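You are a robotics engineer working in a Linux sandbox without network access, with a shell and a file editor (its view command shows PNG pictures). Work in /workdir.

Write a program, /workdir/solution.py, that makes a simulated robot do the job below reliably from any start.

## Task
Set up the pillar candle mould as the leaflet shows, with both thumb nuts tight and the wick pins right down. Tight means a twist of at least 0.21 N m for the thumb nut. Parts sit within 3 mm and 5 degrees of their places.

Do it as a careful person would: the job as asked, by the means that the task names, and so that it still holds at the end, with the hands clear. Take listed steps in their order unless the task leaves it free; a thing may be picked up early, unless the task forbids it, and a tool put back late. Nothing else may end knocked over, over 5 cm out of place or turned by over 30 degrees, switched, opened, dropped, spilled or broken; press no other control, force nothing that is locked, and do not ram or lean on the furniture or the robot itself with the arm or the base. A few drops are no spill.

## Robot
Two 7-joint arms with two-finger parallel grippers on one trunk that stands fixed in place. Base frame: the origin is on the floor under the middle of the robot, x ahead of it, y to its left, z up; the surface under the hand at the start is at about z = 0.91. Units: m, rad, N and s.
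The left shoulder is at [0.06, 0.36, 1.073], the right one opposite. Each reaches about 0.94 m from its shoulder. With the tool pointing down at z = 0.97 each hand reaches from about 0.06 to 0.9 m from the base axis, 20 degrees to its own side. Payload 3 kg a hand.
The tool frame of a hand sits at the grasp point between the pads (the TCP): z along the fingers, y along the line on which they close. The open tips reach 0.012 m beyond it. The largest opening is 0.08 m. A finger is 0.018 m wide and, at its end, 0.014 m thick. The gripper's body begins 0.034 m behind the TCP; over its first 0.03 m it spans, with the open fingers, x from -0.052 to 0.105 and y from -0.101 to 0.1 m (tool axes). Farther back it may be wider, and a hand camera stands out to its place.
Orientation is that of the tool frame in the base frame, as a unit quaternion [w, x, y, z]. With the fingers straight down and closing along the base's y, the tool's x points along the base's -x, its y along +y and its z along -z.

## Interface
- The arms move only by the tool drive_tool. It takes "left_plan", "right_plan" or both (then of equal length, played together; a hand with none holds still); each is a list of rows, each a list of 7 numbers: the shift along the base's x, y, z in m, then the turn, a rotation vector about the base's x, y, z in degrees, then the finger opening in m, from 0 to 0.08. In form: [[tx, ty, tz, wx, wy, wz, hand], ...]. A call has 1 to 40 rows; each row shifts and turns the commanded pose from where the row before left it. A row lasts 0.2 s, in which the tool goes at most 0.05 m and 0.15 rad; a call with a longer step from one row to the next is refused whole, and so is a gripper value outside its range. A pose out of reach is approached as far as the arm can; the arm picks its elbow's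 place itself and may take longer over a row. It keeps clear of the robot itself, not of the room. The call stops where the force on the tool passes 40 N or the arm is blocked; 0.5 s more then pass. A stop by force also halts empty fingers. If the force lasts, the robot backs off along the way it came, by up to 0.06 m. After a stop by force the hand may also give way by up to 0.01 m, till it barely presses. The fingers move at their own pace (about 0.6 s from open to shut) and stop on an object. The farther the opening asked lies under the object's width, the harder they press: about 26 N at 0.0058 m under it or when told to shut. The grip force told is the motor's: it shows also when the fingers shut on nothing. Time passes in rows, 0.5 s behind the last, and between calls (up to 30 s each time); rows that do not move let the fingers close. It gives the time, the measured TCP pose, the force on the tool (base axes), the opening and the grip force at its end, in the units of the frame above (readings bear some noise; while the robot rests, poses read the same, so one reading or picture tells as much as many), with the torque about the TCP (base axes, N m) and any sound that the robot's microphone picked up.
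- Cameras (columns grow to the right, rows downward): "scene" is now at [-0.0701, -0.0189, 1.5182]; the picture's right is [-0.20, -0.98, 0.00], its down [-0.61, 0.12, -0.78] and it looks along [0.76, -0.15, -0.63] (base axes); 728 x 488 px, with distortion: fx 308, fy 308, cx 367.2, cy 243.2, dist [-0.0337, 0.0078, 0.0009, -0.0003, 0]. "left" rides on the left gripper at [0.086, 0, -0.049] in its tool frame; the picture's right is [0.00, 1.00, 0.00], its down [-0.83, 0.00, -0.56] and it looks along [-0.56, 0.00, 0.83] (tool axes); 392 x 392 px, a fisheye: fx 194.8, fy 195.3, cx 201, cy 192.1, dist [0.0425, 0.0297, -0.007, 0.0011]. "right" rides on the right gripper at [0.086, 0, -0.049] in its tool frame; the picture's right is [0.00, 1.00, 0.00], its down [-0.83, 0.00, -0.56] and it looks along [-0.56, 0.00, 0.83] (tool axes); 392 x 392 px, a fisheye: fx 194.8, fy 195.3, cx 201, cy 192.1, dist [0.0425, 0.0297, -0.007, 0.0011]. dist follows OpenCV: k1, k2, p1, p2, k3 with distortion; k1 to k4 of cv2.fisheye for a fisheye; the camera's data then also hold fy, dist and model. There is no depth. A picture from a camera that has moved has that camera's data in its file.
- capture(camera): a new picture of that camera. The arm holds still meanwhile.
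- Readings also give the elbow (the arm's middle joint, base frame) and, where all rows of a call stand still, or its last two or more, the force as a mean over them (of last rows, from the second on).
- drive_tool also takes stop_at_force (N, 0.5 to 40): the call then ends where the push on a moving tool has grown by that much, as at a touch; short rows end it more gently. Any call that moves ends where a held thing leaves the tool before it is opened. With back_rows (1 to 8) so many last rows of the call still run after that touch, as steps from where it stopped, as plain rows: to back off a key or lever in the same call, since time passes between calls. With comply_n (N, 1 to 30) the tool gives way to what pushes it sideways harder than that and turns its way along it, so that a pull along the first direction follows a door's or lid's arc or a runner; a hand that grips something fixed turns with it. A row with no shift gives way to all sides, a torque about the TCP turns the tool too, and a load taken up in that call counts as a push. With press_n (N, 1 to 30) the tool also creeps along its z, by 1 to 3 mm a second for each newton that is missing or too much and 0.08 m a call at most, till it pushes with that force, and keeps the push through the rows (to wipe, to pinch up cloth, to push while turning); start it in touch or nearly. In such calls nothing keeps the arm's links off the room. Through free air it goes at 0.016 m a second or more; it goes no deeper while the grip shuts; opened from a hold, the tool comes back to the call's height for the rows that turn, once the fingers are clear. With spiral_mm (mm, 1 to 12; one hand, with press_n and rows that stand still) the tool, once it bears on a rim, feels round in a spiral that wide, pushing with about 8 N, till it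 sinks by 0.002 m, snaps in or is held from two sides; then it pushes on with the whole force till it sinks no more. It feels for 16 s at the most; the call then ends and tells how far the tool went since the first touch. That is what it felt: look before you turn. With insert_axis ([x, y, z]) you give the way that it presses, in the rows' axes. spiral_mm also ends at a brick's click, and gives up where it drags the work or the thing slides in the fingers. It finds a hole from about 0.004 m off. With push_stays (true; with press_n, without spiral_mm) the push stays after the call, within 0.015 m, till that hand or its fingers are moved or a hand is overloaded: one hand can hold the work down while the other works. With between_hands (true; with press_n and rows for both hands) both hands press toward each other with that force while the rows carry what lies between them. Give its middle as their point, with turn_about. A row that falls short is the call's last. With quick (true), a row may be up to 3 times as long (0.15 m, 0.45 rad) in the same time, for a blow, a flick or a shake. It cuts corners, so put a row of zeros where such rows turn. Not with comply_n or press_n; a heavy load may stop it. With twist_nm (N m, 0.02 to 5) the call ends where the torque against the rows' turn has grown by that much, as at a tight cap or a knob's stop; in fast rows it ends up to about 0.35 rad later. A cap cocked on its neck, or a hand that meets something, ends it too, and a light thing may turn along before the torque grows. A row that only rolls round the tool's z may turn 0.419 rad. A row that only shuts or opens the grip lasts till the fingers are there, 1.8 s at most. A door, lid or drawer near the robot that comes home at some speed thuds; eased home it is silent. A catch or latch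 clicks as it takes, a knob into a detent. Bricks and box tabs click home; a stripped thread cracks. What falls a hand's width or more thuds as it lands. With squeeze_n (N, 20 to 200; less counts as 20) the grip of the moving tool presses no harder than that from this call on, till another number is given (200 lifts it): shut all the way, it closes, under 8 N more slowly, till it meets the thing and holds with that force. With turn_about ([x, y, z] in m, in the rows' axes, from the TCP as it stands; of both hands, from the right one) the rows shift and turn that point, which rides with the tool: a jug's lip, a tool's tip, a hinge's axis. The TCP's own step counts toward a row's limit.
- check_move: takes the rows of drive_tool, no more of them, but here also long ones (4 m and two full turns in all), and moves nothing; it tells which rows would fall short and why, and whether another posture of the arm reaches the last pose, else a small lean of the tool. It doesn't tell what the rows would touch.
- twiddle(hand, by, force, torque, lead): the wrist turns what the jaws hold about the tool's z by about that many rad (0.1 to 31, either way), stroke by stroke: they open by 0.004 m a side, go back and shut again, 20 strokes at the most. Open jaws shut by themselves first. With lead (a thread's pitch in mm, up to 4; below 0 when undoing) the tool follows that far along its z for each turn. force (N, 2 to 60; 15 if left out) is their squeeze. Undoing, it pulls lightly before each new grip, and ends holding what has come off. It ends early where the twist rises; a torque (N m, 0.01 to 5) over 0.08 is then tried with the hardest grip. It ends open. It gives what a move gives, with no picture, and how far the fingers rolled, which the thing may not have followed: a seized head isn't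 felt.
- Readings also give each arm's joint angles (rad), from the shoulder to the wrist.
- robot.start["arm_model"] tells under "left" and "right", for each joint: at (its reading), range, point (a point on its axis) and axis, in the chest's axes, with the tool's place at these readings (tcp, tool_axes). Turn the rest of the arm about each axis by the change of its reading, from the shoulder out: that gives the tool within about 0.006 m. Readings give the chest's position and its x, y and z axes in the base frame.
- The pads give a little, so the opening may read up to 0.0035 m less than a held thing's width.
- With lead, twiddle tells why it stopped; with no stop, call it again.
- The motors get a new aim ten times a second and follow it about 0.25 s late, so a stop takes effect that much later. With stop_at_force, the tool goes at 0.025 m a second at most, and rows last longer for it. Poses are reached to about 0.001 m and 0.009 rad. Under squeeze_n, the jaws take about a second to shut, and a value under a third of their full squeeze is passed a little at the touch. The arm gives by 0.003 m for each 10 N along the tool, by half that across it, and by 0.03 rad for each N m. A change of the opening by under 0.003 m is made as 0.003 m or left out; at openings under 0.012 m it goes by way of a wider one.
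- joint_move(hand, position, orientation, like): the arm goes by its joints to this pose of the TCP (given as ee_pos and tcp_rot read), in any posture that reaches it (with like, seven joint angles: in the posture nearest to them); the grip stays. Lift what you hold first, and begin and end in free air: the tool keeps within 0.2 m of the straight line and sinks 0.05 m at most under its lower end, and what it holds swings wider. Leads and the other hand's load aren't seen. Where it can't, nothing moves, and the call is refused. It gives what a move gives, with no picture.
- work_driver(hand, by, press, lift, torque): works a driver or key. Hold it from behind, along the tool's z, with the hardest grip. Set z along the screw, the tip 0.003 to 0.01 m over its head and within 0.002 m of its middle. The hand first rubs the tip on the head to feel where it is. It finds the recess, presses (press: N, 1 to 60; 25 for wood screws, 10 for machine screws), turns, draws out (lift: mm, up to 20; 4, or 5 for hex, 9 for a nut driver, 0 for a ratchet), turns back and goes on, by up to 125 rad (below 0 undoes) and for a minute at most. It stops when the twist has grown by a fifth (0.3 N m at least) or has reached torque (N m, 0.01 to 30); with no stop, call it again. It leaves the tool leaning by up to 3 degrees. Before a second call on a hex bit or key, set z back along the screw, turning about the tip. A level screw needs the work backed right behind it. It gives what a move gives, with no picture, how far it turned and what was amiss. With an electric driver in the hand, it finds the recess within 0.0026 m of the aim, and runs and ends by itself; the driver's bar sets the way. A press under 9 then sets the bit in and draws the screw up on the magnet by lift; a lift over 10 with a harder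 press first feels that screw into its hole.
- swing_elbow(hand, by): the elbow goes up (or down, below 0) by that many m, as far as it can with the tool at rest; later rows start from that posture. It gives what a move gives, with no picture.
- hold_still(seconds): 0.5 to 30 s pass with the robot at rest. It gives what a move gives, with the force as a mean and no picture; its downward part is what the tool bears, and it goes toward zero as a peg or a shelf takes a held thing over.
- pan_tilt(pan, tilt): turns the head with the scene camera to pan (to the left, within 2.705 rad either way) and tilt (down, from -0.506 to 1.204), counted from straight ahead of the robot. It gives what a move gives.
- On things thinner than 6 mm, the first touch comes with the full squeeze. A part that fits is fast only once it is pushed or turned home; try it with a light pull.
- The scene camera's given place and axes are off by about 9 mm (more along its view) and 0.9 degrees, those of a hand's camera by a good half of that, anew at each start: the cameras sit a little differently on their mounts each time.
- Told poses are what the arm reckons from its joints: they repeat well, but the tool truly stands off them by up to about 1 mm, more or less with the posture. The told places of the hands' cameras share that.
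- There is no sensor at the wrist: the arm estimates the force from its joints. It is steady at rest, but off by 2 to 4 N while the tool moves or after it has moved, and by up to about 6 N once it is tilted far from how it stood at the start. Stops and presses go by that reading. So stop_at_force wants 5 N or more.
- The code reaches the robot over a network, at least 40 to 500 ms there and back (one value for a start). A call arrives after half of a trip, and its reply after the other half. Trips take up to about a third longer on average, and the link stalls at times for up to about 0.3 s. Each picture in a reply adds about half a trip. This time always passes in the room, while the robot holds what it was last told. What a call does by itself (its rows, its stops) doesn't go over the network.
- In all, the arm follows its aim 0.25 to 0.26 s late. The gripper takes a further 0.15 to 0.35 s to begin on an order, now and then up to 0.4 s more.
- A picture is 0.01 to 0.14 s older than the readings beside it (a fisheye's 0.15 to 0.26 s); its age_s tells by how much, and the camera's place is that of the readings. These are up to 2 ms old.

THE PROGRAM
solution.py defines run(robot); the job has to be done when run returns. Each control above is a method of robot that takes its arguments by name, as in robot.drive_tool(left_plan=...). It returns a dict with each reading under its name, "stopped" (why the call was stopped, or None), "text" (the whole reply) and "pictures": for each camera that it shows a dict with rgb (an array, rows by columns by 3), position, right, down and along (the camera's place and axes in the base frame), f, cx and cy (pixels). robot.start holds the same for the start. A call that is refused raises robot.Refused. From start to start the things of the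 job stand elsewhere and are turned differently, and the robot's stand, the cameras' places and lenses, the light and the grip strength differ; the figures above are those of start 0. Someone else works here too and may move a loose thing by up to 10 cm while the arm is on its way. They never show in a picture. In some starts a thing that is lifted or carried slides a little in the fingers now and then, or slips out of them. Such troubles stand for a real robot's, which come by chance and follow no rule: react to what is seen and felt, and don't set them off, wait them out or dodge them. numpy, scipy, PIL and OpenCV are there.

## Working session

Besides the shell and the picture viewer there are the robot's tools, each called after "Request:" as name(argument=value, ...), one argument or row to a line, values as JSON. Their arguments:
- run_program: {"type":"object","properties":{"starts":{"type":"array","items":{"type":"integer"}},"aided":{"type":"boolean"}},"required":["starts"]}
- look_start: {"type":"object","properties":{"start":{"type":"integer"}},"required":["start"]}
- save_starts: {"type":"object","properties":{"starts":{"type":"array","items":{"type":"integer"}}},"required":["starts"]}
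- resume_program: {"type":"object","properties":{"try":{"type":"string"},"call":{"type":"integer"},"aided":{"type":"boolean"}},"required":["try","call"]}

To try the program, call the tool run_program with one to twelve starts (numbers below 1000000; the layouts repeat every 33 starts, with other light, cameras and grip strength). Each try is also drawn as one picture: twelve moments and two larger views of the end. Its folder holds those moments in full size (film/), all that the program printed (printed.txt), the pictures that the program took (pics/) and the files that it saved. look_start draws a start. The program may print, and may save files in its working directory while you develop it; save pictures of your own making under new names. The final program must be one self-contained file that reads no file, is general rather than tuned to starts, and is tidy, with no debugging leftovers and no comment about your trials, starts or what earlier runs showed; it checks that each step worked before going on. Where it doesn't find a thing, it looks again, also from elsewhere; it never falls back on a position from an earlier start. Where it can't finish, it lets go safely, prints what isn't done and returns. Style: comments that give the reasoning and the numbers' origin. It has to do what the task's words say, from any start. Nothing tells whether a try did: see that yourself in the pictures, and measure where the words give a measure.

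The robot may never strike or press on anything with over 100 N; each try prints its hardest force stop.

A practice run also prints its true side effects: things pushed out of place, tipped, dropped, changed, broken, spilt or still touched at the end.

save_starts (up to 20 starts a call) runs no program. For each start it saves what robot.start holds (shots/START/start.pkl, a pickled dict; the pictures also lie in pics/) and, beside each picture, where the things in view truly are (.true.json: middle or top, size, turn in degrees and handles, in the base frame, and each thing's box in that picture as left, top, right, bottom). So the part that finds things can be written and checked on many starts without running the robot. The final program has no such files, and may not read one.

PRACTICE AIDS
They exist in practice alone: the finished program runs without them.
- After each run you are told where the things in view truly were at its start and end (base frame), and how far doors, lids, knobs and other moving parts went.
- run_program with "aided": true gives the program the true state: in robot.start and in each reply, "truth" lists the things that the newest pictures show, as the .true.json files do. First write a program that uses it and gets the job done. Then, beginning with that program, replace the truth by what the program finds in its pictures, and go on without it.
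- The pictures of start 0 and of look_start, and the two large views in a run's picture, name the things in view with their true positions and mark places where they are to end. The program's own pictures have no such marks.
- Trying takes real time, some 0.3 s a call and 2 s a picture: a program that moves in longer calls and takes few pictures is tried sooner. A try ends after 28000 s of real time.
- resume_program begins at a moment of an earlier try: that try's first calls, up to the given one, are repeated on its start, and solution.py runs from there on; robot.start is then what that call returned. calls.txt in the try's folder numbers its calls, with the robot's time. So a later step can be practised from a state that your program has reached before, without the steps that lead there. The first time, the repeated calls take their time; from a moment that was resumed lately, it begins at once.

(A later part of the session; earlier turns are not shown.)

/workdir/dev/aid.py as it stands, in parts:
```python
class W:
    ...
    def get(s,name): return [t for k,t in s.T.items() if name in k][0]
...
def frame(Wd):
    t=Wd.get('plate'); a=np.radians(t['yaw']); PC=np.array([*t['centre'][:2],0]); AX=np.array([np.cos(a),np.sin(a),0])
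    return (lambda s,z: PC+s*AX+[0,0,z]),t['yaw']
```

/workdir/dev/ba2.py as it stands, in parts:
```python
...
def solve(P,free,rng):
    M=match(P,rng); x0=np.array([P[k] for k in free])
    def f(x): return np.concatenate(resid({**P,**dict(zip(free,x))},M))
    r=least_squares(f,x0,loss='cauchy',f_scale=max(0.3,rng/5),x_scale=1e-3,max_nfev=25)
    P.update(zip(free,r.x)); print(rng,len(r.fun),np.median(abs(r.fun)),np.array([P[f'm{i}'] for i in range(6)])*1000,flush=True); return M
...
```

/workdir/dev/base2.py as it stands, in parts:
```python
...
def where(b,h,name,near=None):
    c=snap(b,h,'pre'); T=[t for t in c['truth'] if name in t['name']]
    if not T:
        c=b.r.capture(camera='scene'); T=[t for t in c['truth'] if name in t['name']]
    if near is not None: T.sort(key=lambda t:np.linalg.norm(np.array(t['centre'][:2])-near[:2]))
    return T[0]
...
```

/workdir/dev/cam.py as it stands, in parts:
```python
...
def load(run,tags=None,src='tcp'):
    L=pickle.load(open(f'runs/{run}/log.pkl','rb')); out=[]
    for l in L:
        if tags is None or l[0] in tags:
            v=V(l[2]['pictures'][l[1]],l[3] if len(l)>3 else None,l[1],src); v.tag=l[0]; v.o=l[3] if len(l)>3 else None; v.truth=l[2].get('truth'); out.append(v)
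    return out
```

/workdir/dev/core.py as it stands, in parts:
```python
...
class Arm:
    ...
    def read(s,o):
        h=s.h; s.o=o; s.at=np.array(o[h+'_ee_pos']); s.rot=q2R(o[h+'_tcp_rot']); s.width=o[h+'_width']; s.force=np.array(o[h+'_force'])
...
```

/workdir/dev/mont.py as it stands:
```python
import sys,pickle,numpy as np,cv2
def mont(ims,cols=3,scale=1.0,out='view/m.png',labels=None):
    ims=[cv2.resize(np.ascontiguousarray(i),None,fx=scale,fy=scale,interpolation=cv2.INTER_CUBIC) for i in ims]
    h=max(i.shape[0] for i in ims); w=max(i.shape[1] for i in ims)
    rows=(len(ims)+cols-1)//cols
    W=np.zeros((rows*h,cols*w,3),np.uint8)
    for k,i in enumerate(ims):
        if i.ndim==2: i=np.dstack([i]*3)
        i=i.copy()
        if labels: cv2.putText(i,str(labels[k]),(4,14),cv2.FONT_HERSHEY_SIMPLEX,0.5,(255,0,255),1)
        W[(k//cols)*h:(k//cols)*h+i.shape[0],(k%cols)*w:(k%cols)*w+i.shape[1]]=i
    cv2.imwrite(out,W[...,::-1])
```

```bash
cd /workdir && cat > src/10_shapes.py <<'E'
"""Set up the pillar candle mould: cones, tubes, clamp bar, thumb nuts, wick pins.

Every part is found in the pictures of the hand cameras: first roughly by its colour, then
closely by fitting its outline.  The right hand assembles; the left one only brings near what
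the right one cannot reach.  Lengths are in metres and angles in degrees.
"""
import cv2
import numpy as np
from scipy.spatial.transform import Rotation

# ---------------------------------------------------------------------------------------------
# The parts.  Sizes are those of the mould kit, measured on it; heights count from a part's foot.
# ---------------------------------------------------------------------------------------------
TABLE = 0.910                      # the worktop's height, from the robot's description
SIZES = ("narrow", "medium", "wide")
CONE_COLOUR = dict(zip(SIZES, ("red", "yellow", "blue")))       # as the leaflet pairs them
CONE_RADIUS = dict(zip(SIZES, (0.0220, 0.0255, 0.0290)))
TUBE_RADIUS = dict(zip(SIZES, (0.0210, 0.0245, 0.0280)))
POCKET_RADIUS = dict(zip(SIZES, (0.0231, 0.0267, 0.0303)))      # at the rim of the chamfer
POCKET_AT = dict(zip(SIZES, (-0.064, 0.0, 0.064)))              # along the plate, from its middle
STUD_AT = (-0.106, 0.106)
PLATE_HEIGHT, STUD_HEIGHT = 0.018, 0.136
FLANGE_HEIGHT, CONE_HEIGHT, TUBE_HEIGHT = 0.014, 0.024, 0.080
BAR_HEIGHT, NUT_HEIGHT, NUT_RADIUS = 0.012, 0.015, 0.0147
PIN_SHAFT, PIN_LENGTH, PIN_HEAD_RADIUS = 0.101, 0.121, 0.00675
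PIN_FOOT_IN_HOLDER = 0.006
# Where each part's foot ends up, above the plate's foot: the parts stack on one another.
CONE_SEAT = PLATE_HEIGHT - 0.006                                # the pockets are 6 mm deep
TUBE_SEAT = CONE_SEAT + FLANGE_HEIGHT
BAR_SEAT = TUBE_SEAT + TUBE_HEIGHT
NUT_SEAT = BAR_SEAT + BAR_HEIGHT
PIN_SEAT = NUT_SEAT - PIN_SHAFT                                 # the head rests on the bar

X, Y, Z = np.eye(3)


def turn(axis, degrees):
    return Rotation.from_rotvec(np.radians(degrees) * np.asarray(axis, float)).as_matrix()


def wrap(degrees):
    return (degrees + 180) % 360 - 180


def heading(vector):
    return np.degrees(np.arctan2(vector[1], vector[0]))


def angle_between(a, b):
    return np.degrees(np.arctan2(np.linalg.norm(np.cross(a, b)), np.dot(a, b)))


def unit(v):
    return v / (np.linalg.norm(v, axis=-1, keepdims=True) + 1e-12)


def ramp(value, zero, one):
    return np.clip((value - zero) / (one - zero), 0, 1)


class Solid:
    """An upright cylinder (no width given) or box in its part's own frame."""

    def __init__(self, half_length, bottom, top, half_width=None, x=0.0):
        self.round = half_width is None
        self.centre = np.array([x, 0, (bottom + top) / 2])
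        self.half = np.array([half_length, half_width or half_length, (top - bottom) / 2])

    def entry(self, eye, points, grow):
        """For rays from eye through points: how far along each enters (1 = at its point), or inf."""
        o, d, half = eye - self.centre, points - eye + 1e-12, self.half + grow
        a, b = (-half - o) / d, (half - o) / d
        near, far = np.minimum(a, b).max(1), np.maximum(a, b).min(1)
        if self.round:
            dd, od = (d[:, :2] ** 2).sum(1), d[:, :2] @ o[:2]
            room = od ** 2 - dd * (o[:2] @ o[:2] - half[0] ** 2)
            root = np.sqrt(np.maximum(room, 0))
            near = np.maximum(near, (-od - root) / dd)
            far = np.where(room > 0, np.minimum(far, (-od + root) / dd), -np.inf)
        return np.where((near < far) & (far > 0), near, np.inf)

    def edges(self, eye, spacing):
        """Points and tangents on all the curves that may bound the solid as seen from eye."""
        c, h = self.centre, self.half
        if not self.round:
            return [segment(c + h * (s * u + t * v - w), c + h * (s * u + t * v + w), spacing)
                    for u, v, w in ((X, Y, Z), (Y, Z, X), (Z, X, Y)) for s in (-1, 1) for t in (-1, 1)]
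        curves = [circle(c + s * h[2] * Z, h[0], spacing) for s in (-1, 1)]
        away = np.linalg.norm((eye - c)[:2])
        if away > h[0]:
            for side in (-1, 1):
                rim = c + turn(Z, heading(eye - c) + side * np.degrees(np.arccos(h[0] / away))) @ X * h[0]
                curves.append(segment(rim - h[2] * Z, rim + h[2] * Z, spacing))
        return curves


def segment(a, b, spacing):
    count = int(np.clip(np.linalg.norm(b - a) / spacing, 1, 50))
    return a + (b - a) * (np.arange(count)[:, None] + 0.5) / count, np.tile(unit(b - a), (count, 1))


def circle(centre, radius, spacing):
    count = int(np.clip(2 * np.pi * radius / spacing, 12, 60))
    t = np.arange(count) * 2 * np.pi / count
    out = np.stack([np.cos(t), np.sin(t), 0 * t], 1)
    return centre + radius * out, np.cross(Z, out)


def solids_of(kind, size):
    if kind == "cone":
        r = CONE_RADIUS[size]
        return [Solid(r, 0.0008, FLANGE_HEIGHT), Solid(r - 0.0042, FLANGE_HEIGHT - 0.001, 0.021),
                Solid(r - 0.0055, 0.020, CONE_HEIGHT)]
    if kind == "tube":
        return [Solid(TUBE_RADIUS[size], 0, TUBE_HEIGHT)]
    return {"plate": [Solid(0.125, 0, PLATE_HEIGHT, 0.042)] + [Solid(0.004, 0, STUD_HEIGHT, x=x) for x in STUD_AT],
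            "bar": [Solid(0.120, 0, BAR_HEIGHT, 0.010)],
            "nut": [Solid(NUT_RADIUS, 0.004, NUT_HEIGHT), Solid(0.008, 0, 0.005)],
            "pin": [Solid(PIN_HEAD_RADIUS, PIN_SHAFT, PIN_LENGTH), Solid(0.00185, 0, PIN_SHAFT + 0.001)],
            "holder": [Solid(0.070, 0, 0.045, 0.025)]}[kind]


class Thing:
    """A part: p is the middle of its foot, R its axes (x along it, z up when it stands)."""

    def __init__(self, kind, size=None, p=(0, 0, TABLE), R=np.eye(3)):
        self.kind, self.size = kind, size
        self.colour = CONE_COLOUR[size] if kind == "cone" else kind
        self.name = f"{size} {kind}" if size else kind
        self.p, self.R = np.array(p, float), np.array(R)
        self.solids = solids_of(kind, size)
        self.support = 0.0         # the share of its outline that the last fit found in the pictures

    def moved(self, p, R=None):
        return Thing(self.kind, self.size, p, self.R if R is None else R)

    def world(self, local):
        return self.p + np.asarray(local) @ self.R.T

    def local(self, world):
        return (world - self.p) @ self.R

    @property
    def middle(self):
        """The middle of the main solid, which is the one that the fingers take."""
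        return self.world(self.solids[0].centre)

    def entry(self, eye, points, grow=-0.00015):
        eye, points = self.local(eye), self.local(points)
        return np.min([solid.entry(eye, points, grow) for solid in self.solids], 0)

    def outline(self, eye, spacing):
        """Points on the edges that show from eye, and the outward normals of their sight planes."""
        eye, found = self.local(eye), []
        for solid in self.solids[:1] if self.kind in ("plate", "pin") else self.solids:
            points, tangents = (np.vstack(part) for part in zip(*solid.edges(eye, spacing)))
            keep = np.all([np.isinf(other.entry(eye, points, -0.00015)) for other in self.solids], 0)
            if self.kind == "plate":               # its foot blends into its shadow
                keep &= points[:, 2] > PLATE_HEIGHT - 1e-6
            found.append((points[keep], tangents[keep], points[keep] - solid.centre))
        if self.kind == "plate":
            for size in SIZES:
                centre = np.array([POCKET_AT[size], 0, PLATE_HEIGHT])
                points, tangents = circle(centre, POCKET_RADIUS[size], spacing)
                found.append((points, tangents, points - centre))
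        points, tangents, outward = (np.vstack(part) for part in zip(*found))
        normals = unit(np.cross(tangents, points - eye))
        normals *= np.sign((normals * outward).sum(1))[:, None]
        return self.world(points), tangents @ self.R.T, normals @ self.R.T

    def cloud(self):
        """Balls (x, y, z, radius) that cover the part's skin, for clearance tests."""
        balls = []
        for solid in self.solids:
            c, h = solid.centre, solid.half
            if solid.round and h[0] < 0.005:
                points, radius = np.linspace(c - h[2] * Z, c + (h[2] - 0.002) * Z, int(h[2] / 0.003) + 2), h[0]
            elif solid.round:
                levels = np.linspace(-h[2], h[2], int(h[2] / 0.008) + 2)
                points, radius = np.vstack([circle(c + z * Z, h[0], 0.009)[0] for z in levels]), 0.0
            else:
                ticks = [np.linspace(-k, k, int(k / 0.006) + 2) for k in h]
                grid = np.stack(np.meshgrid(*ticks), -1).reshape(-1, 3)
                points, radius = c + grid[(abs(grid) > h - 1e-9).any(1)], 0.0
            balls.append(np.column_stack([self.world(points), np.full(len(points), radius)]))
        return np.vstack(balls)


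# ---------------------------------------------------------------------------------------------
# The hand, in its tool frame (from the robot's description; boxes as x0, x1, y0, y1, z0, z1).
# ---------------------------------------------------------------------------------------------
HAND_BODY = [(-0.024, 0.024, -0.102, 0.102, -0.060, -0.034),    # the body, slimmer at its foot
             (-0.032, 0.032, -0.104, 0.104, -0.105, -0.060),
             (-0.053, 0.000, -0.018, 0.018, -0.080, -0.034),    # the block on its back
             (0.066, 0.106, -0.020, 0.020, -0.075, -0.034),     # the camera ...
             (0.020, 0.080, -0.008, 0.008, -0.100, -0.050),     # ... and its stalk
             (-0.044, 0.044, -0.044, 0.044, -0.280, -0.105)]    # the wrist


def finger_boxes(opening):
    """A finger is 18 mm wide and 15 mm thick at its end, and spreads out towards the body."""
    gap = opening / 2
    return [(-wide, wide, *sorted((side * gap, side * (gap + thick))), back, front)
            for side in (-1, 1) for wide, thick, back, front in ((0.009, 0.015, -0.008, 0.012), (0.011, 0.027, -0.034, -0.008))]


E
cat > src/20_vision.py <<'E'
# ---------------------------------------------------------------------------------------------
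# Seeing
# ---------------------------------------------------------------------------------------------
CAMERA_PLACE = np.array([0.086, 0, -0.049])                    # in the tool frame, as described
CAMERA_AXES = np.array([[0, 1, 0], [-0.8272, 0, -0.5619], [-0.5619, 0, 0.8272]]).T
WORKTOP = (0.40, 1.06, -0.72, 0.30)                            # x and y range that the arms can work in
CELL = 0.002                                                   # of the maps on which parts are sought

# The mix of red, green and blue that drops most from a part to the bare worktop beside it.
EDGE_MIX = {"red": (1, -0.5, -0.5), "yellow": (0.6, 0.4, -1), "nut": (0.6, 0.4, -1), "blue": (-0.6, -0.4, 1),
            "bar": (-0.8, 1, -0.2), "tube": (-1, 0, 1), "holder": (1, -0.2, -0.8), "pin": (-0.2, -0.2, -0.2)}


class View:
    """A hand camera's picture with its pose.  mount (shift, turn) corrects the camera's seat."""

    def __init__(self, picture, tcp, opening, mount):
        self.focal = np.array([picture["f"], picture["fy"]])
        self.centre = np.array([picture["cx"], picture["cy"]])
        self.dist, self.mount = np.array(picture["dist"]), mount
        u, _, vt = np.linalg.svd(np.array([picture["right"], picture["down"], picture["along"]]).T)
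        self.told_axes = u @ vt                    # told with one decimal more than the tool's turn
        self.tcp, self.tool = np.array(tcp), self.told_axes @ CAMERA_AXES.T
        self.clear = self.mask(picture["rgb"].shape[:2], opening)
        rgb = picture["rgb"].astype(np.float32) + 4          # the offset calms the hue of dark pixels
        self.rgb = cv2.GaussianBlur(rgb / self.white(rgb), (0, 0), 0.6)
        self.maps = {}

    @property
    def eye(self):
        return self.tcp + self.tool @ CAMERA_PLACE + self.told_axes @ self.mount[:3]

    @property
    def axes(self):
        return self.told_axes @ Rotation.from_rotvec(self.mount[3:]).as_matrix()

    def project(self, points):
        """OpenCV's fisheye model."""
        q = (np.asarray(points) - self.eye) @ self.axes
        off = np.hypot(q[..., 0], q[..., 1]) + 1e-12
        angle = np.arctan2(off, q[..., 2])
        bent = angle * np.polyval([*self.dist[::-1], 1], np.minimum(angle, 1.5) ** 2)
        return (q[..., :2] * (bent / off)[..., None] * self.focal + self.centre).astype(np.float32)

    def mask(self, shape, opening):
        """1 where the picture shows the room: inside the lens's circle and off the hand itself."""
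        clear = np.zeros(shape, np.uint8)
        cv2.circle(clear, tuple(int(c) for c in self.centre), int(1.08 * self.focal[0]), 1, -1)
        strips = [(-0.024, 0.024, y, y + 0.02, -0.06, -0.034) for y in np.arange(-0.11, 0.1, 0.02)]
        for box in strips + finger_boxes(opening):
            corners = np.stack(np.meshgrid(box[0:2], box[2:4], box[4:6]), -1).reshape(-1, 3)
            hull = cv2.convexHull(self.project(self.tcp + corners @ self.tool.T).round().astype(np.int32))
            cv2.fillConvexPoly(clear, hull, 0)
            if box in strips:
                left, top, width, height = cv2.boundingRect(hull)
                clear[max(top + height // 2, 0):, max(left, 0):max(left + width, 0)] = 0
        return cv2.erode(clear, np.ones((7, 7), np.uint8), borderValue=0).astype(np.float32)

    def white(self, rgb):
        """The worktop's colour, which fills most of what lies below the hand."""
        grid = np.stack(np.meshgrid(np.arange(0.52, 0.84, 0.008), np.arange(-0.54, 0.15, 0.008), TABLE), -1)[:, :, 0]
        pixels = self.project(grid)
        weight = sample(self.clear, pixels) / np.linalg.norm(grid - self.eye, axis=-1) ** 2
        colours, weight = sample(rgb, pixels)[weight > 0], weight[weight > 0]
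        if len(colours) < 50:
            return np.percentile(rgb[self.clear > 0], 60, axis=0).astype(np.float32)
        pale = colours.min(1) > 0.7 * colours.max(1)
        order = np.argsort(colours.sum(1))
        rank = np.cumsum((weight * (pale + 1e-3))[order])
        return np.median(colours[order][(rank > 0.4 * rank[-1]) & (rank < 0.8 * rank[-1]) & (pale[order] | (pale.sum() < 20))], 0)

    def likeness(self, colour):
        """For each pixel, 0 to 1: how well its hue, taken against the worktop's, suits a kind of part."""
        if colour not in self.maps:
            log = np.log(cv2.GaussianBlur(self.rgb, (0, 0), 0.7))
            red, blue, light = log[..., 0] - log[..., 1], log[..., 2] - log[..., 1], log.mean(2)
            warm = ramp(red, -0.02, 0.06) * ramp(red, 0.55, 0.4)
            self.maps = {
                "red": ramp(red, 0.45, 0.7),
                "yellow": warm * ramp(blue, -0.55, -0.85),
                "blue": ramp(blue, 0.33, 0.48),
                "nut": warm * ramp(blue, -0.22, -0.5),
                "holder": ramp(red, 0.1, 0.17) * ramp(red, 0.45, 0.35) * ramp(blue, -0.18, -0.28) * ramp(blue, -0.65, -0.5),
                "bar": ramp(red, -0.2, -0.35) * ramp(blue, -0.03, -0.13),
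                "tube": ramp(blue - red, 0.06, 0.3) * ramp(blue, 0.45, 0.3) * ramp(blue, -0.05, 0.03),
                "pin": ramp(light, -0.6, -0.95) * ramp(abs(red) + abs(blue), 0.45, 0.25)}
        return self.maps[colour]


def sample(image, pixels, how=cv2.INTER_LINEAR):
    """The image's values at an (n, m, 2) array of pixel places; 0 outside."""
    return cv2.remap(image, pixels.astype(np.float32), None, how)


def match_edges(view, things, scene, reach):
    """Seek the things' outlines in a picture, up to reach pixels to either side of where they should be.

    Gives for each outline point in sight: whose it is, the point, the pixels that it moves per
    metre, how many pixels away the edge lies, and whether there is an edge at all.
    """
    eye, parts = view.eye, []
    for index, thing in enumerate(things):
        away = np.linalg.norm(thing.middle - eye)
        if away < 0.55:                            # beyond that a pixel spans 3 mm
            points, tangents, normals = thing.outline(eye, 3 * away / view.focal[0])
            parts.append((np.full(len(points), index), points, tangents, normals))
    if not parts:
        return None
    owner, points, tangents, normals = (np.concatenate(part) for part in zip(*parts))
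    pixels = view.project(points)
    seen = sample(view.clear, pixels[None])[0] > 0.99
    for other in scene:
        foreign = seen & (owner != (things.index(other) if other in things else -1))
        if foreign.any():
            seen[foreign] = other.entry(eye, points[foreign], -0.0005) > 0.999
    if not seen.any():
        return None
    owner, points, tangents, normals, pixels = (a[seen] for a in (owner, points, tangents, normals, pixels))
    along = unit(view.project(points + 0.0005 * tangents) - pixels)
    across = (view.project(points + 0.0005 * normals) - pixels) / 0.0005
    across -= along * (across * along).sum(1, keepdims=True)
    scale = np.linalg.norm(across, axis=1)
    steps = np.arange(-reach - 1.5, reach + 1.6, 0.5)
    line = pixels[:, None] + steps[None, :, None] * unit(across)[:, None]
    profile = sum(sample(view.rgb, line + k * along[:, None], cv2.INTER_CUBIC) for k in (-1, 0, 1)) / 3
    drop, steps = profile[:, :-4] - profile[:, 4:], steps[2:-2]
    strength = np.linalg.norm(drop, axis=2) / 2    # bare metal may be lighter or darker than the worktop
    for index, thing in enumerate(things):
        if thing.colour in EDGE_MIX:
            strength[owner == index] = drop[owner == index] @ np.array(EDGE_MIX[thing.colour], np.float32)
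    strength *= sample(view.clear, line[:, 2:-2]) > 0.99
    best = (strength * np.exp(-0.5 * (steps / (1.3 * reach)) ** 2)).argmax(1)
    found = (best > 0) & (best < len(steps) - 1)
    rows, best = np.arange(len(best)), np.clip(best, 1, len(steps) - 2)
    before, peak, after = (strength[rows, best + k] for k in (-1, 0, 1))
    offset = steps[best] + np.clip(0.25 * (before - after) / (before - 2 * peak + after - 1e-9), -0.5, 0.5)
    found &= peak > np.array([0.025 if thing.kind in ("tube", "plate") else 0.05 for thing in things])[owner]
    return owner, points, normals * scale[:, None], offset, found


SLIDE = np.eye(6)[[0, 1]]                          # motions (shift, turn) of a round part on the worktop
SLIDE_AND_TURN = np.eye(6)[[0, 1, 5]]              # and of a long one
STILL = np.zeros((0, 6))


def fit(views, groups, scene, reaches=(6, 4, 2.5, 2), mounts=()):
    """Move groups of things, and the cameras' seats, until the outlines lie on the pictures' edges.

    groups holds (things, motions): the things of a group move as one, by the given motions about
    the first one's middle.  Robust least squares, with the search narrowing from round to round.
    """
    things = [thing for members, _ in groups for thing in members]
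    group_of = np.array([g for g, (members, _) in enumerate(groups) for _ in members])
    first = np.cumsum([0] + [len(motions) for _, motions in groups] + [6] * len(mounts))
    # A pixel of doubt per edge point weighs against 2 cm or 0.2 rad of doubt about a motion.
    damping = np.concatenate([abs(motions) @ np.repeat([50.0, 5.0], 3) for _, motions in groups]
                             + [np.repeat([100.0, 50.0], 3)] * len(mounts)) ** 2
    for reach in reaches:
        jacobians, offsets, seen, hits = [], [], np.zeros(len(things)), np.zeros(len(things))
        for view in views:
            match = match_edges(view, things, scene, reach)
            if match is None:
                continue
            owner, points, gain, offset, found = match
            seen += np.bincount(owner, minlength=len(things))
            hits += np.bincount(owner[found & (abs(offset) < 1.2)], minlength=len(things))
            jacobian = np.zeros((len(owner), first[-1]))
            for g, (members, motions) in enumerate(groups):
                own = group_of[owner] == g
                lever = np.cross(points[own] - members[0].middle, gain[own])
                jacobian[own, first[g]:first[g + 1]] = np.hstack([gain[own], lever]) @ motions.T
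            for m, mount in enumerate(mounts, len(groups)):
                if mount is view.mount:
                    lever = np.cross(points - view.eye, gain)
                    jacobian[:, first[m]:first[m + 1]] = -np.hstack([gain @ view.told_axes, lever @ view.told_axes])
            jacobians.append(jacobian[found])
            offsets.append(offset[found])
        for thing, hit, count in zip(things, hits, seen):
            thing.support = hit / max(count, 15)   # a few points prove nothing
        if not jacobians or not first[-1]:
            return
        jacobian, offset, step = np.vstack(jacobians), np.concatenate(offsets), np.zeros(first[-1])
        for width in np.array([1, 0.5, 0.25, 0.25, 0.25]) * reach:
            weighted = jacobian.T / (1 + ((offset - jacobian @ step) / width) ** 2)
            step = np.linalg.solve(weighted @ jacobian + np.diag(damping), weighted @ offset)
        for g, (members, motions) in enumerate(groups):
            motion, pivot = step[first[g]:first[g + 1]] @ motions, members[0].middle
            rotation = Rotation.from_rotvec(motion[3:]).as_matrix()
            for thing in members:
                thing.p, thing.R = pivot + rotation @ (thing.p - pivot) + motion[:3], rotation @ thing.R
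        for m, mount in enumerate(mounts, len(groups)):
            mount += step[first[m]:first[m + 1]]


class Map:
    """A grid over part of the worktop, on which pictures are laid out as seen at some height."""

    def __init__(self, bounds=WORKTOP):
        self.xy = np.stack(np.meshgrid(np.arange(*bounds[:2], CELL), np.arange(*bounds[2:], CELL)), -1)

    def lay(self, view, image, height):
        """The image on the level at height, and how much each cell counts: near and unhidden ones most."""
        points = np.dstack([self.xy, np.full(self.xy.shape[:2], TABLE + height)])
        pixels = view.project(points)
        weight = sample(view.clear, pixels) * np.minimum(0.3 / np.linalg.norm(points - view.eye, axis=2), 1) ** 3
        return sample(image, pixels), weight.astype(np.float32)

    def colour(self, views, colour, height):
        """The views' mean likeness.  Only what truly is at that height adds up; drawings do not."""
        layers = [self.lay(view, view.likeness(colour), height) for view in views]
        return sum(value * weight for value, weight in layers) / (sum(weight for _, weight in layers) + 0.03)

    def grain(self, views, height):
        """The views' mean edge direction, as cosine and sine of twice its angle, so that light-to-dark
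        and dark-to-light agree."""
        total, weights = 0, 0.03
        for view in views:
            grey, weight = self.lay(view, np.log(view.rgb.mean(2)), height)
            dx, dy = (cv2.Sobel(cv2.GaussianBlur(grey, (0, 0), 0.7), cv2.CV_32F, k, 1 - k, scale=1 / 8) for k in (1, 0))
            weight = cv2.erode(weight, np.ones((5, 5), np.uint8))
            total = total + np.dstack([dx * dx - dy * dy, 2 * dx * dy]) * (weight / (dx * dx + dy * dy + 0.02 ** 2))[..., None]
            weights = weights + weight
        return cv2.GaussianBlur(total / weights[..., None], (0, 0), 0.8)

    def distance(self, thing):
        """Of each cell from a thing's main solid, level with that solid's middle."""
        points = np.dstack([self.xy, np.full(self.xy.shape[:2], thing.middle[2])])
        solid = thing.solids[0]
        q = abs(thing.local(points) - solid.centre)
        if solid.round:
            q[..., 0], q[..., 1] = np.hypot(q[..., 0], q[..., 1]), 0
        return np.linalg.norm(np.maximum(q - solid.half, 0), axis=2)

    def peak(self, score):
        index = np.unravel_index(score.argmax(), score.shape)
        return float(score[index]), np.append(self.xy[index], TABLE)


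def stencil(thing, margin):
    """Plus over a thing's footprint, minus over a band round it: a blob of just that size scores 1."""
    solid = thing.solids[0]
    span = np.ceil((np.linalg.norm(solid.half) + 2 * margin) / CELL) * CELL
    distance = Map((-span, span + CELL / 2, -span, span + CELL / 2)).distance(
        thing.moved(thing.p - thing.middle * [1, 1, 0]))
    inside, band = distance == 0, (distance > margin) & (distance < 2 * margin)
    return (inside / inside.sum() - band / band.sum()).astype(np.float32)


def plate_stencil(yaw):
    """The directions of the plate's top edges and pocket rims, in the form that Map.grain gives."""
    span = int(0.135 / CELL)
    corners = [np.array([0.125 * a, 0.042 * b, 0]) for a, b in ((-1, -1), (1, -1), (1, 1), (-1, 1))]
    curves = [segment(corners[k - 1], corners[k], CELL) for k in range(4)]
    curves += [circle(POCKET_AT[size] * X, POCKET_RADIUS[size] - 0.001, CELL) for size in SIZES]
    points, tangents = (np.vstack(part) @ turn(Z, yaw).T for part in zip(*curves))
    kernel = np.zeros((2 * span + 1, 2 * span + 1, 2), np.float32)
    cells, (tx, ty) = np.round(points / CELL).astype(int) + span, tangents.T[:2]
    np.add.at(kernel, (cells[:, 1], cells[:, 0]), np.stack([ty * ty - tx * tx, -2 * tx * ty], 1) / len(points))
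    return kernel


def correlate(image, kernel):
    return cv2.filter2D(image, -1, kernel, borderType=cv2.BORDER_CONSTANT)


def seek(views, thing, grid, known, count=1):
    """The count likeliest places of a standing thing on the grid, off the known things: (score, thing)."""
    if thing.kind == "plate":
        grain = grid.grain(views, PLATE_HEIGHT)
        options = [(turn(Z, yaw), sum(correlate(grain[..., k], plate_stencil(yaw)[..., k]) for k in (0, 1)))
                   for yaw in range(0, 360, 3)]
    else:
        height = thing.middle[2] - TABLE
        levels = (0.012, 0.04, 0.068) if thing.kind == "tube" else (height,)
        likeness = np.mean([grid.colour(views, thing.colour, level) for level in levels], 0).astype(np.float32)
        turns = [thing.R] if thing.solids[0].round else [turn(Z, yaw) for yaw in range(0, 180, 3)]
        options = [(R, correlate(likeness, stencil(thing.moved(thing.p, R), 0.008))) for R in turns]
    scores, results = np.array([score for _, score in options]), []
    least = thing.solids[0].half[:2].min()
    free = np.all([grid.distance(other) > 0.6 * least for other in known] + [np.ones(scores.shape[1:], bool)], 0)
    for _ in range(count):
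        best = (scores * free).reshape(len(options), -1).max(1).argmax()
        score, place = grid.peak(scores[best] * free)
        results.append((score, thing.moved([*place[:2], thing.p[2]], options[best][0])))
        free &= grid.distance(results[-1][1]) > least
    return results


E
cat > dev/t1.py <<'E'
import sys,pickle,time,glob
exec(open('src/10_shapes.py').read()+open('src/20_vision.py').read())
np.set_printoptions(precision=4,suppress=True,linewidth=200)
sys.path.insert(0,'dev')
from mont import mont
def loadrun(r):
    L=pickle.load(open(r+'/log.pkl','rb')); M={'left':np.zeros(6),'right':np.zeros(6)}; Vs=[]; T={}
    for tag,h,c,o in L:
        if h=='scene': continue
        v=View(c['pictures'][h],o[h+'_ee_pos'],o[h+'_width'],M[h]); v.tag=tag; v.h=h; v.raw=c['pictures'][h]['rgb']; v.truth=c.get('truth',[]); Vs.append(v)
        for t in v.truth: T[(t['name'],tuple(t['centre']))]=t
    return Vs,M,list(T.values())
def err(th,T):
    key={'cone':th.colour,'tube':'tube','pin':'wick'}.get(th.kind,th.kind)
    c=[t for t in T if key in t['name']]; t=min(c,key=lambda t:np.linalg.norm(t['centre'][:2]-th.p[:2]))
    e=(th.p[:2]-t['centre'][:2])*1000
    return t,e,(wrap(2*(heading(th.R[:,0])-t['yaw']))/2 if not th.solids[0].round else 0)
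def draw(v,things,scene,reach=2,S=3):
    im=cv2.resize((v.raw*(0.6+0.4*v.clear[...,None])).astype(np.uint8),None,fx=S,fy=S,interpolation=cv2.INTER_CUBIC)
    m=match_edges(v,things,scene,reach)
    if m:
        for q,o,f in zip(v.project(m[1]),m[3],m[4]):
            cv2.circle(im,tuple(((q+0.5)*S-0.5).round().astype(int)),1,(0,255,0) if f and abs(o)<1.2 else (255,0,255),-1)
    return im
E
cat > dev/t2.py <<'E'
exec(open('dev/t1.py').read())
for r in sorted(glob.glob('runs/020_*')):
    Vs,M,T=loadrun(r); S=[v for v in Vs if v.tag!='plate']; g=Map(); t0=time.time(); print(r)
    known=[]
    for th,n in [(Thing('cone',s),1) for s in SIZES]+[(Thing('bar'),1),(Thing('holder'),1),(Thing('plate'),1),(Thing('nut'),2),(Thing('tube','medium'),3),(Thing('pin',p=(0,0,0.916)),3)]:
        res=seek(S,th,g,known if th.kind!='pin' else [],n+1)
        known+=[x for _,x in res[:n]]
        print(f'  {th.name:12s}',' | '.join(f'{s:.2f} {np.linalg.norm(err(x,T)[1]):.0f}mm {err(x,T)[2]:.0f}' for s,x in res),f'{time.time()-t0:.1f}s')
E
python3 dev/t2.py
```

```text
runs/020_start13
  narrow cone  0.84 1mm 0 | 0.00 173mm 0 0.4s
  medium cone  0.85 1mm 0 | 0.14 681mm 0 0.6s
  wide cone    0.88 1mm 0 | 0.00 430mm 0 0.9s
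  bar          0.86 0mm -1 | 0.37 130mm 2 1.7s
  holder       0.73 1mm 2 | 0.18 62mm 83 2.4s
  plate        0.46 1mm -1 | 0.20 174mm -82 4.5s
  nut          0.83 1mm 0 | 0.72 1mm 0 | 0.15 548mm 0 4.8s
  medium tube  0.45 1mm 0 | 0.36 1mm 0 | 0.34 198mm 0 | 0.32 100mm 0 5.6s
  pin          0.72 298mm 0 | 0.66 2mm 0 | 0.65 0mm 0 | 0.64 3mm 0 5.8s
runs/020_start24
  narrow cone  0.89 0mm 0 | 0.00 275mm 0 0.2s
  medium cone  0.90 0mm 0 | 0.23 368mm 0 0.4s
  wide cone    0.90 3mm 0 | 0.00 448mm 0 0.6s
  bar          0.85 2mm 0 | 0.37 129mm 0 1.3s
  holder       0.76 2mm 1 | 0.22 96mm 1 2.1s
  plate        0.46 2mm -1 | 0.24 471mm 47 4.1s
  nut          0.91 4mm 0 | 0.74 3mm 0 | 0.15 555mm 0 4.3s
  medium tube  0.45 235mm 0 | 0.42 5mm 0 | 0.35 1mm 0 | 0.33 182mm 0 4.9s
  pin          0.87 2mm 0 | 0.81 2mm 0 | 0.81 4mm 0 | 0.64 419mm 0 5.1s
runs/020_start25
  narrow cone  0.87 0mm 0 | 0.00 344mm 0 0.2s
  medium cone  0.87 1mm 0 | 0.16 346mm 0 0.4s
  wide cone    0.87 2mm 0 | 0.00 479mm 0 0.7s
  bar          0.83 2mm 1 | 0.35 130mm 1 1.4s
  holder       0.75 5mm 2 | 0.21 90mm -1 2.2s
  plate        0.43 1mm -2 | 0.19 232mm 28 4.2s
  nut          0.82 0mm 0 | 0.60 1mm 0 | 0.09 125mm 0 4.4s
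  medium tube  0.43 1mm 0 | 0.38 2mm 0 | 0.34 221mm 0 | 0.30 139mm 0 5.0s
  pin          0.71 250mm 0 | 0.63 4mm 0 | 0.61 777mm 0 | 0.57 667mm 0 5.2s
runs/020_start4
  narrow cone  0.86 3mm 0 | 0.06 426mm 0 0.2s
  medium cone  0.86 3mm 0 | 0.19 602mm 0 0.4s
  wide cone    0.88 4mm 0 | 0.07 558mm 0 0.7s
  bar          0.80 5mm 0 | 0.35 133mm 0 1.4s
  holder       0.86 3mm 0 | 0.21 93mm -3 2.1s
  plate        0.47 2mm -1 | 0.24 240mm 74 4.0s
  nut          0.90 4mm 0 | 0.82 2mm 0 | 0.31 541mm 0 4.2s
  medium tube  0.51 9mm 0 | 0.36 156mm 0 | 0.34 184mm 0 | 0.30 4mm 0 4.8s
  pin          0.86 4mm 0 | 0.86 5mm 0 | 0.83 7mm 0 | 0.60 200mm 0 5.0s
runs/020_start7
  narrow cone  0.69 2mm 0 | 0.00 294mm 0 0.2s
  medium cone  0.62 4mm 0 | 0.17 512mm 0 0.4s
  wide cone    0.77 1mm 0 | 0.00 530mm 0 0.6s
  bar          0.73 4mm 0 | 0.33 126mm 0 1.4s
  holder       0.67 2mm -1 | 0.20 63mm -82 2.2s
  plate        0.34 4mm 0 | 0.18 180mm 81 4.2s
  nut          0.60 8mm 0 | 0.53 12mm 0 | 0.15 434mm 0 4.5s
  medium tube  0.36 4mm 0 | 0.35 312mm 0 | 0.34 204mm 0 | 0.31 4mm 0 5.1s
  pin          0.58 362mm 0 | 0.54 453mm 0 | 0.53 516mm 0 | 0.51 490mm 0 5.3s
runs/020_start8
  narrow cone  0.82 2mm 0 | 0.00 410mm 0 0.3s
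  medium cone  0.83 3mm 0 | 0.19 594mm 0 0.5s
  wide cone    0.83 1mm 0 | 0.00 361mm 0 0.7s
  bar          0.84 1mm 1 | 0.36 132mm 1 1.4s
  holder       0.68 4mm -2 | 0.17 62mm -83 2.2s
  plate        0.41 4mm -1 | 0.19 222mm -79 4.3s
  nut          0.84 2mm 0 | 0.77 1mm 0 | 0.17 483mm 0 4.6s
  medium tube  0.53 4mm 0 | 0.40 224mm 0 | 0.40 0mm 0 | 0.34 2mm 0 5.1s
  pin          0.68 322mm 0 | 0.67 4mm 0 | 0.65 2mm 0 | 0.65 3mm 0 5.3s
```

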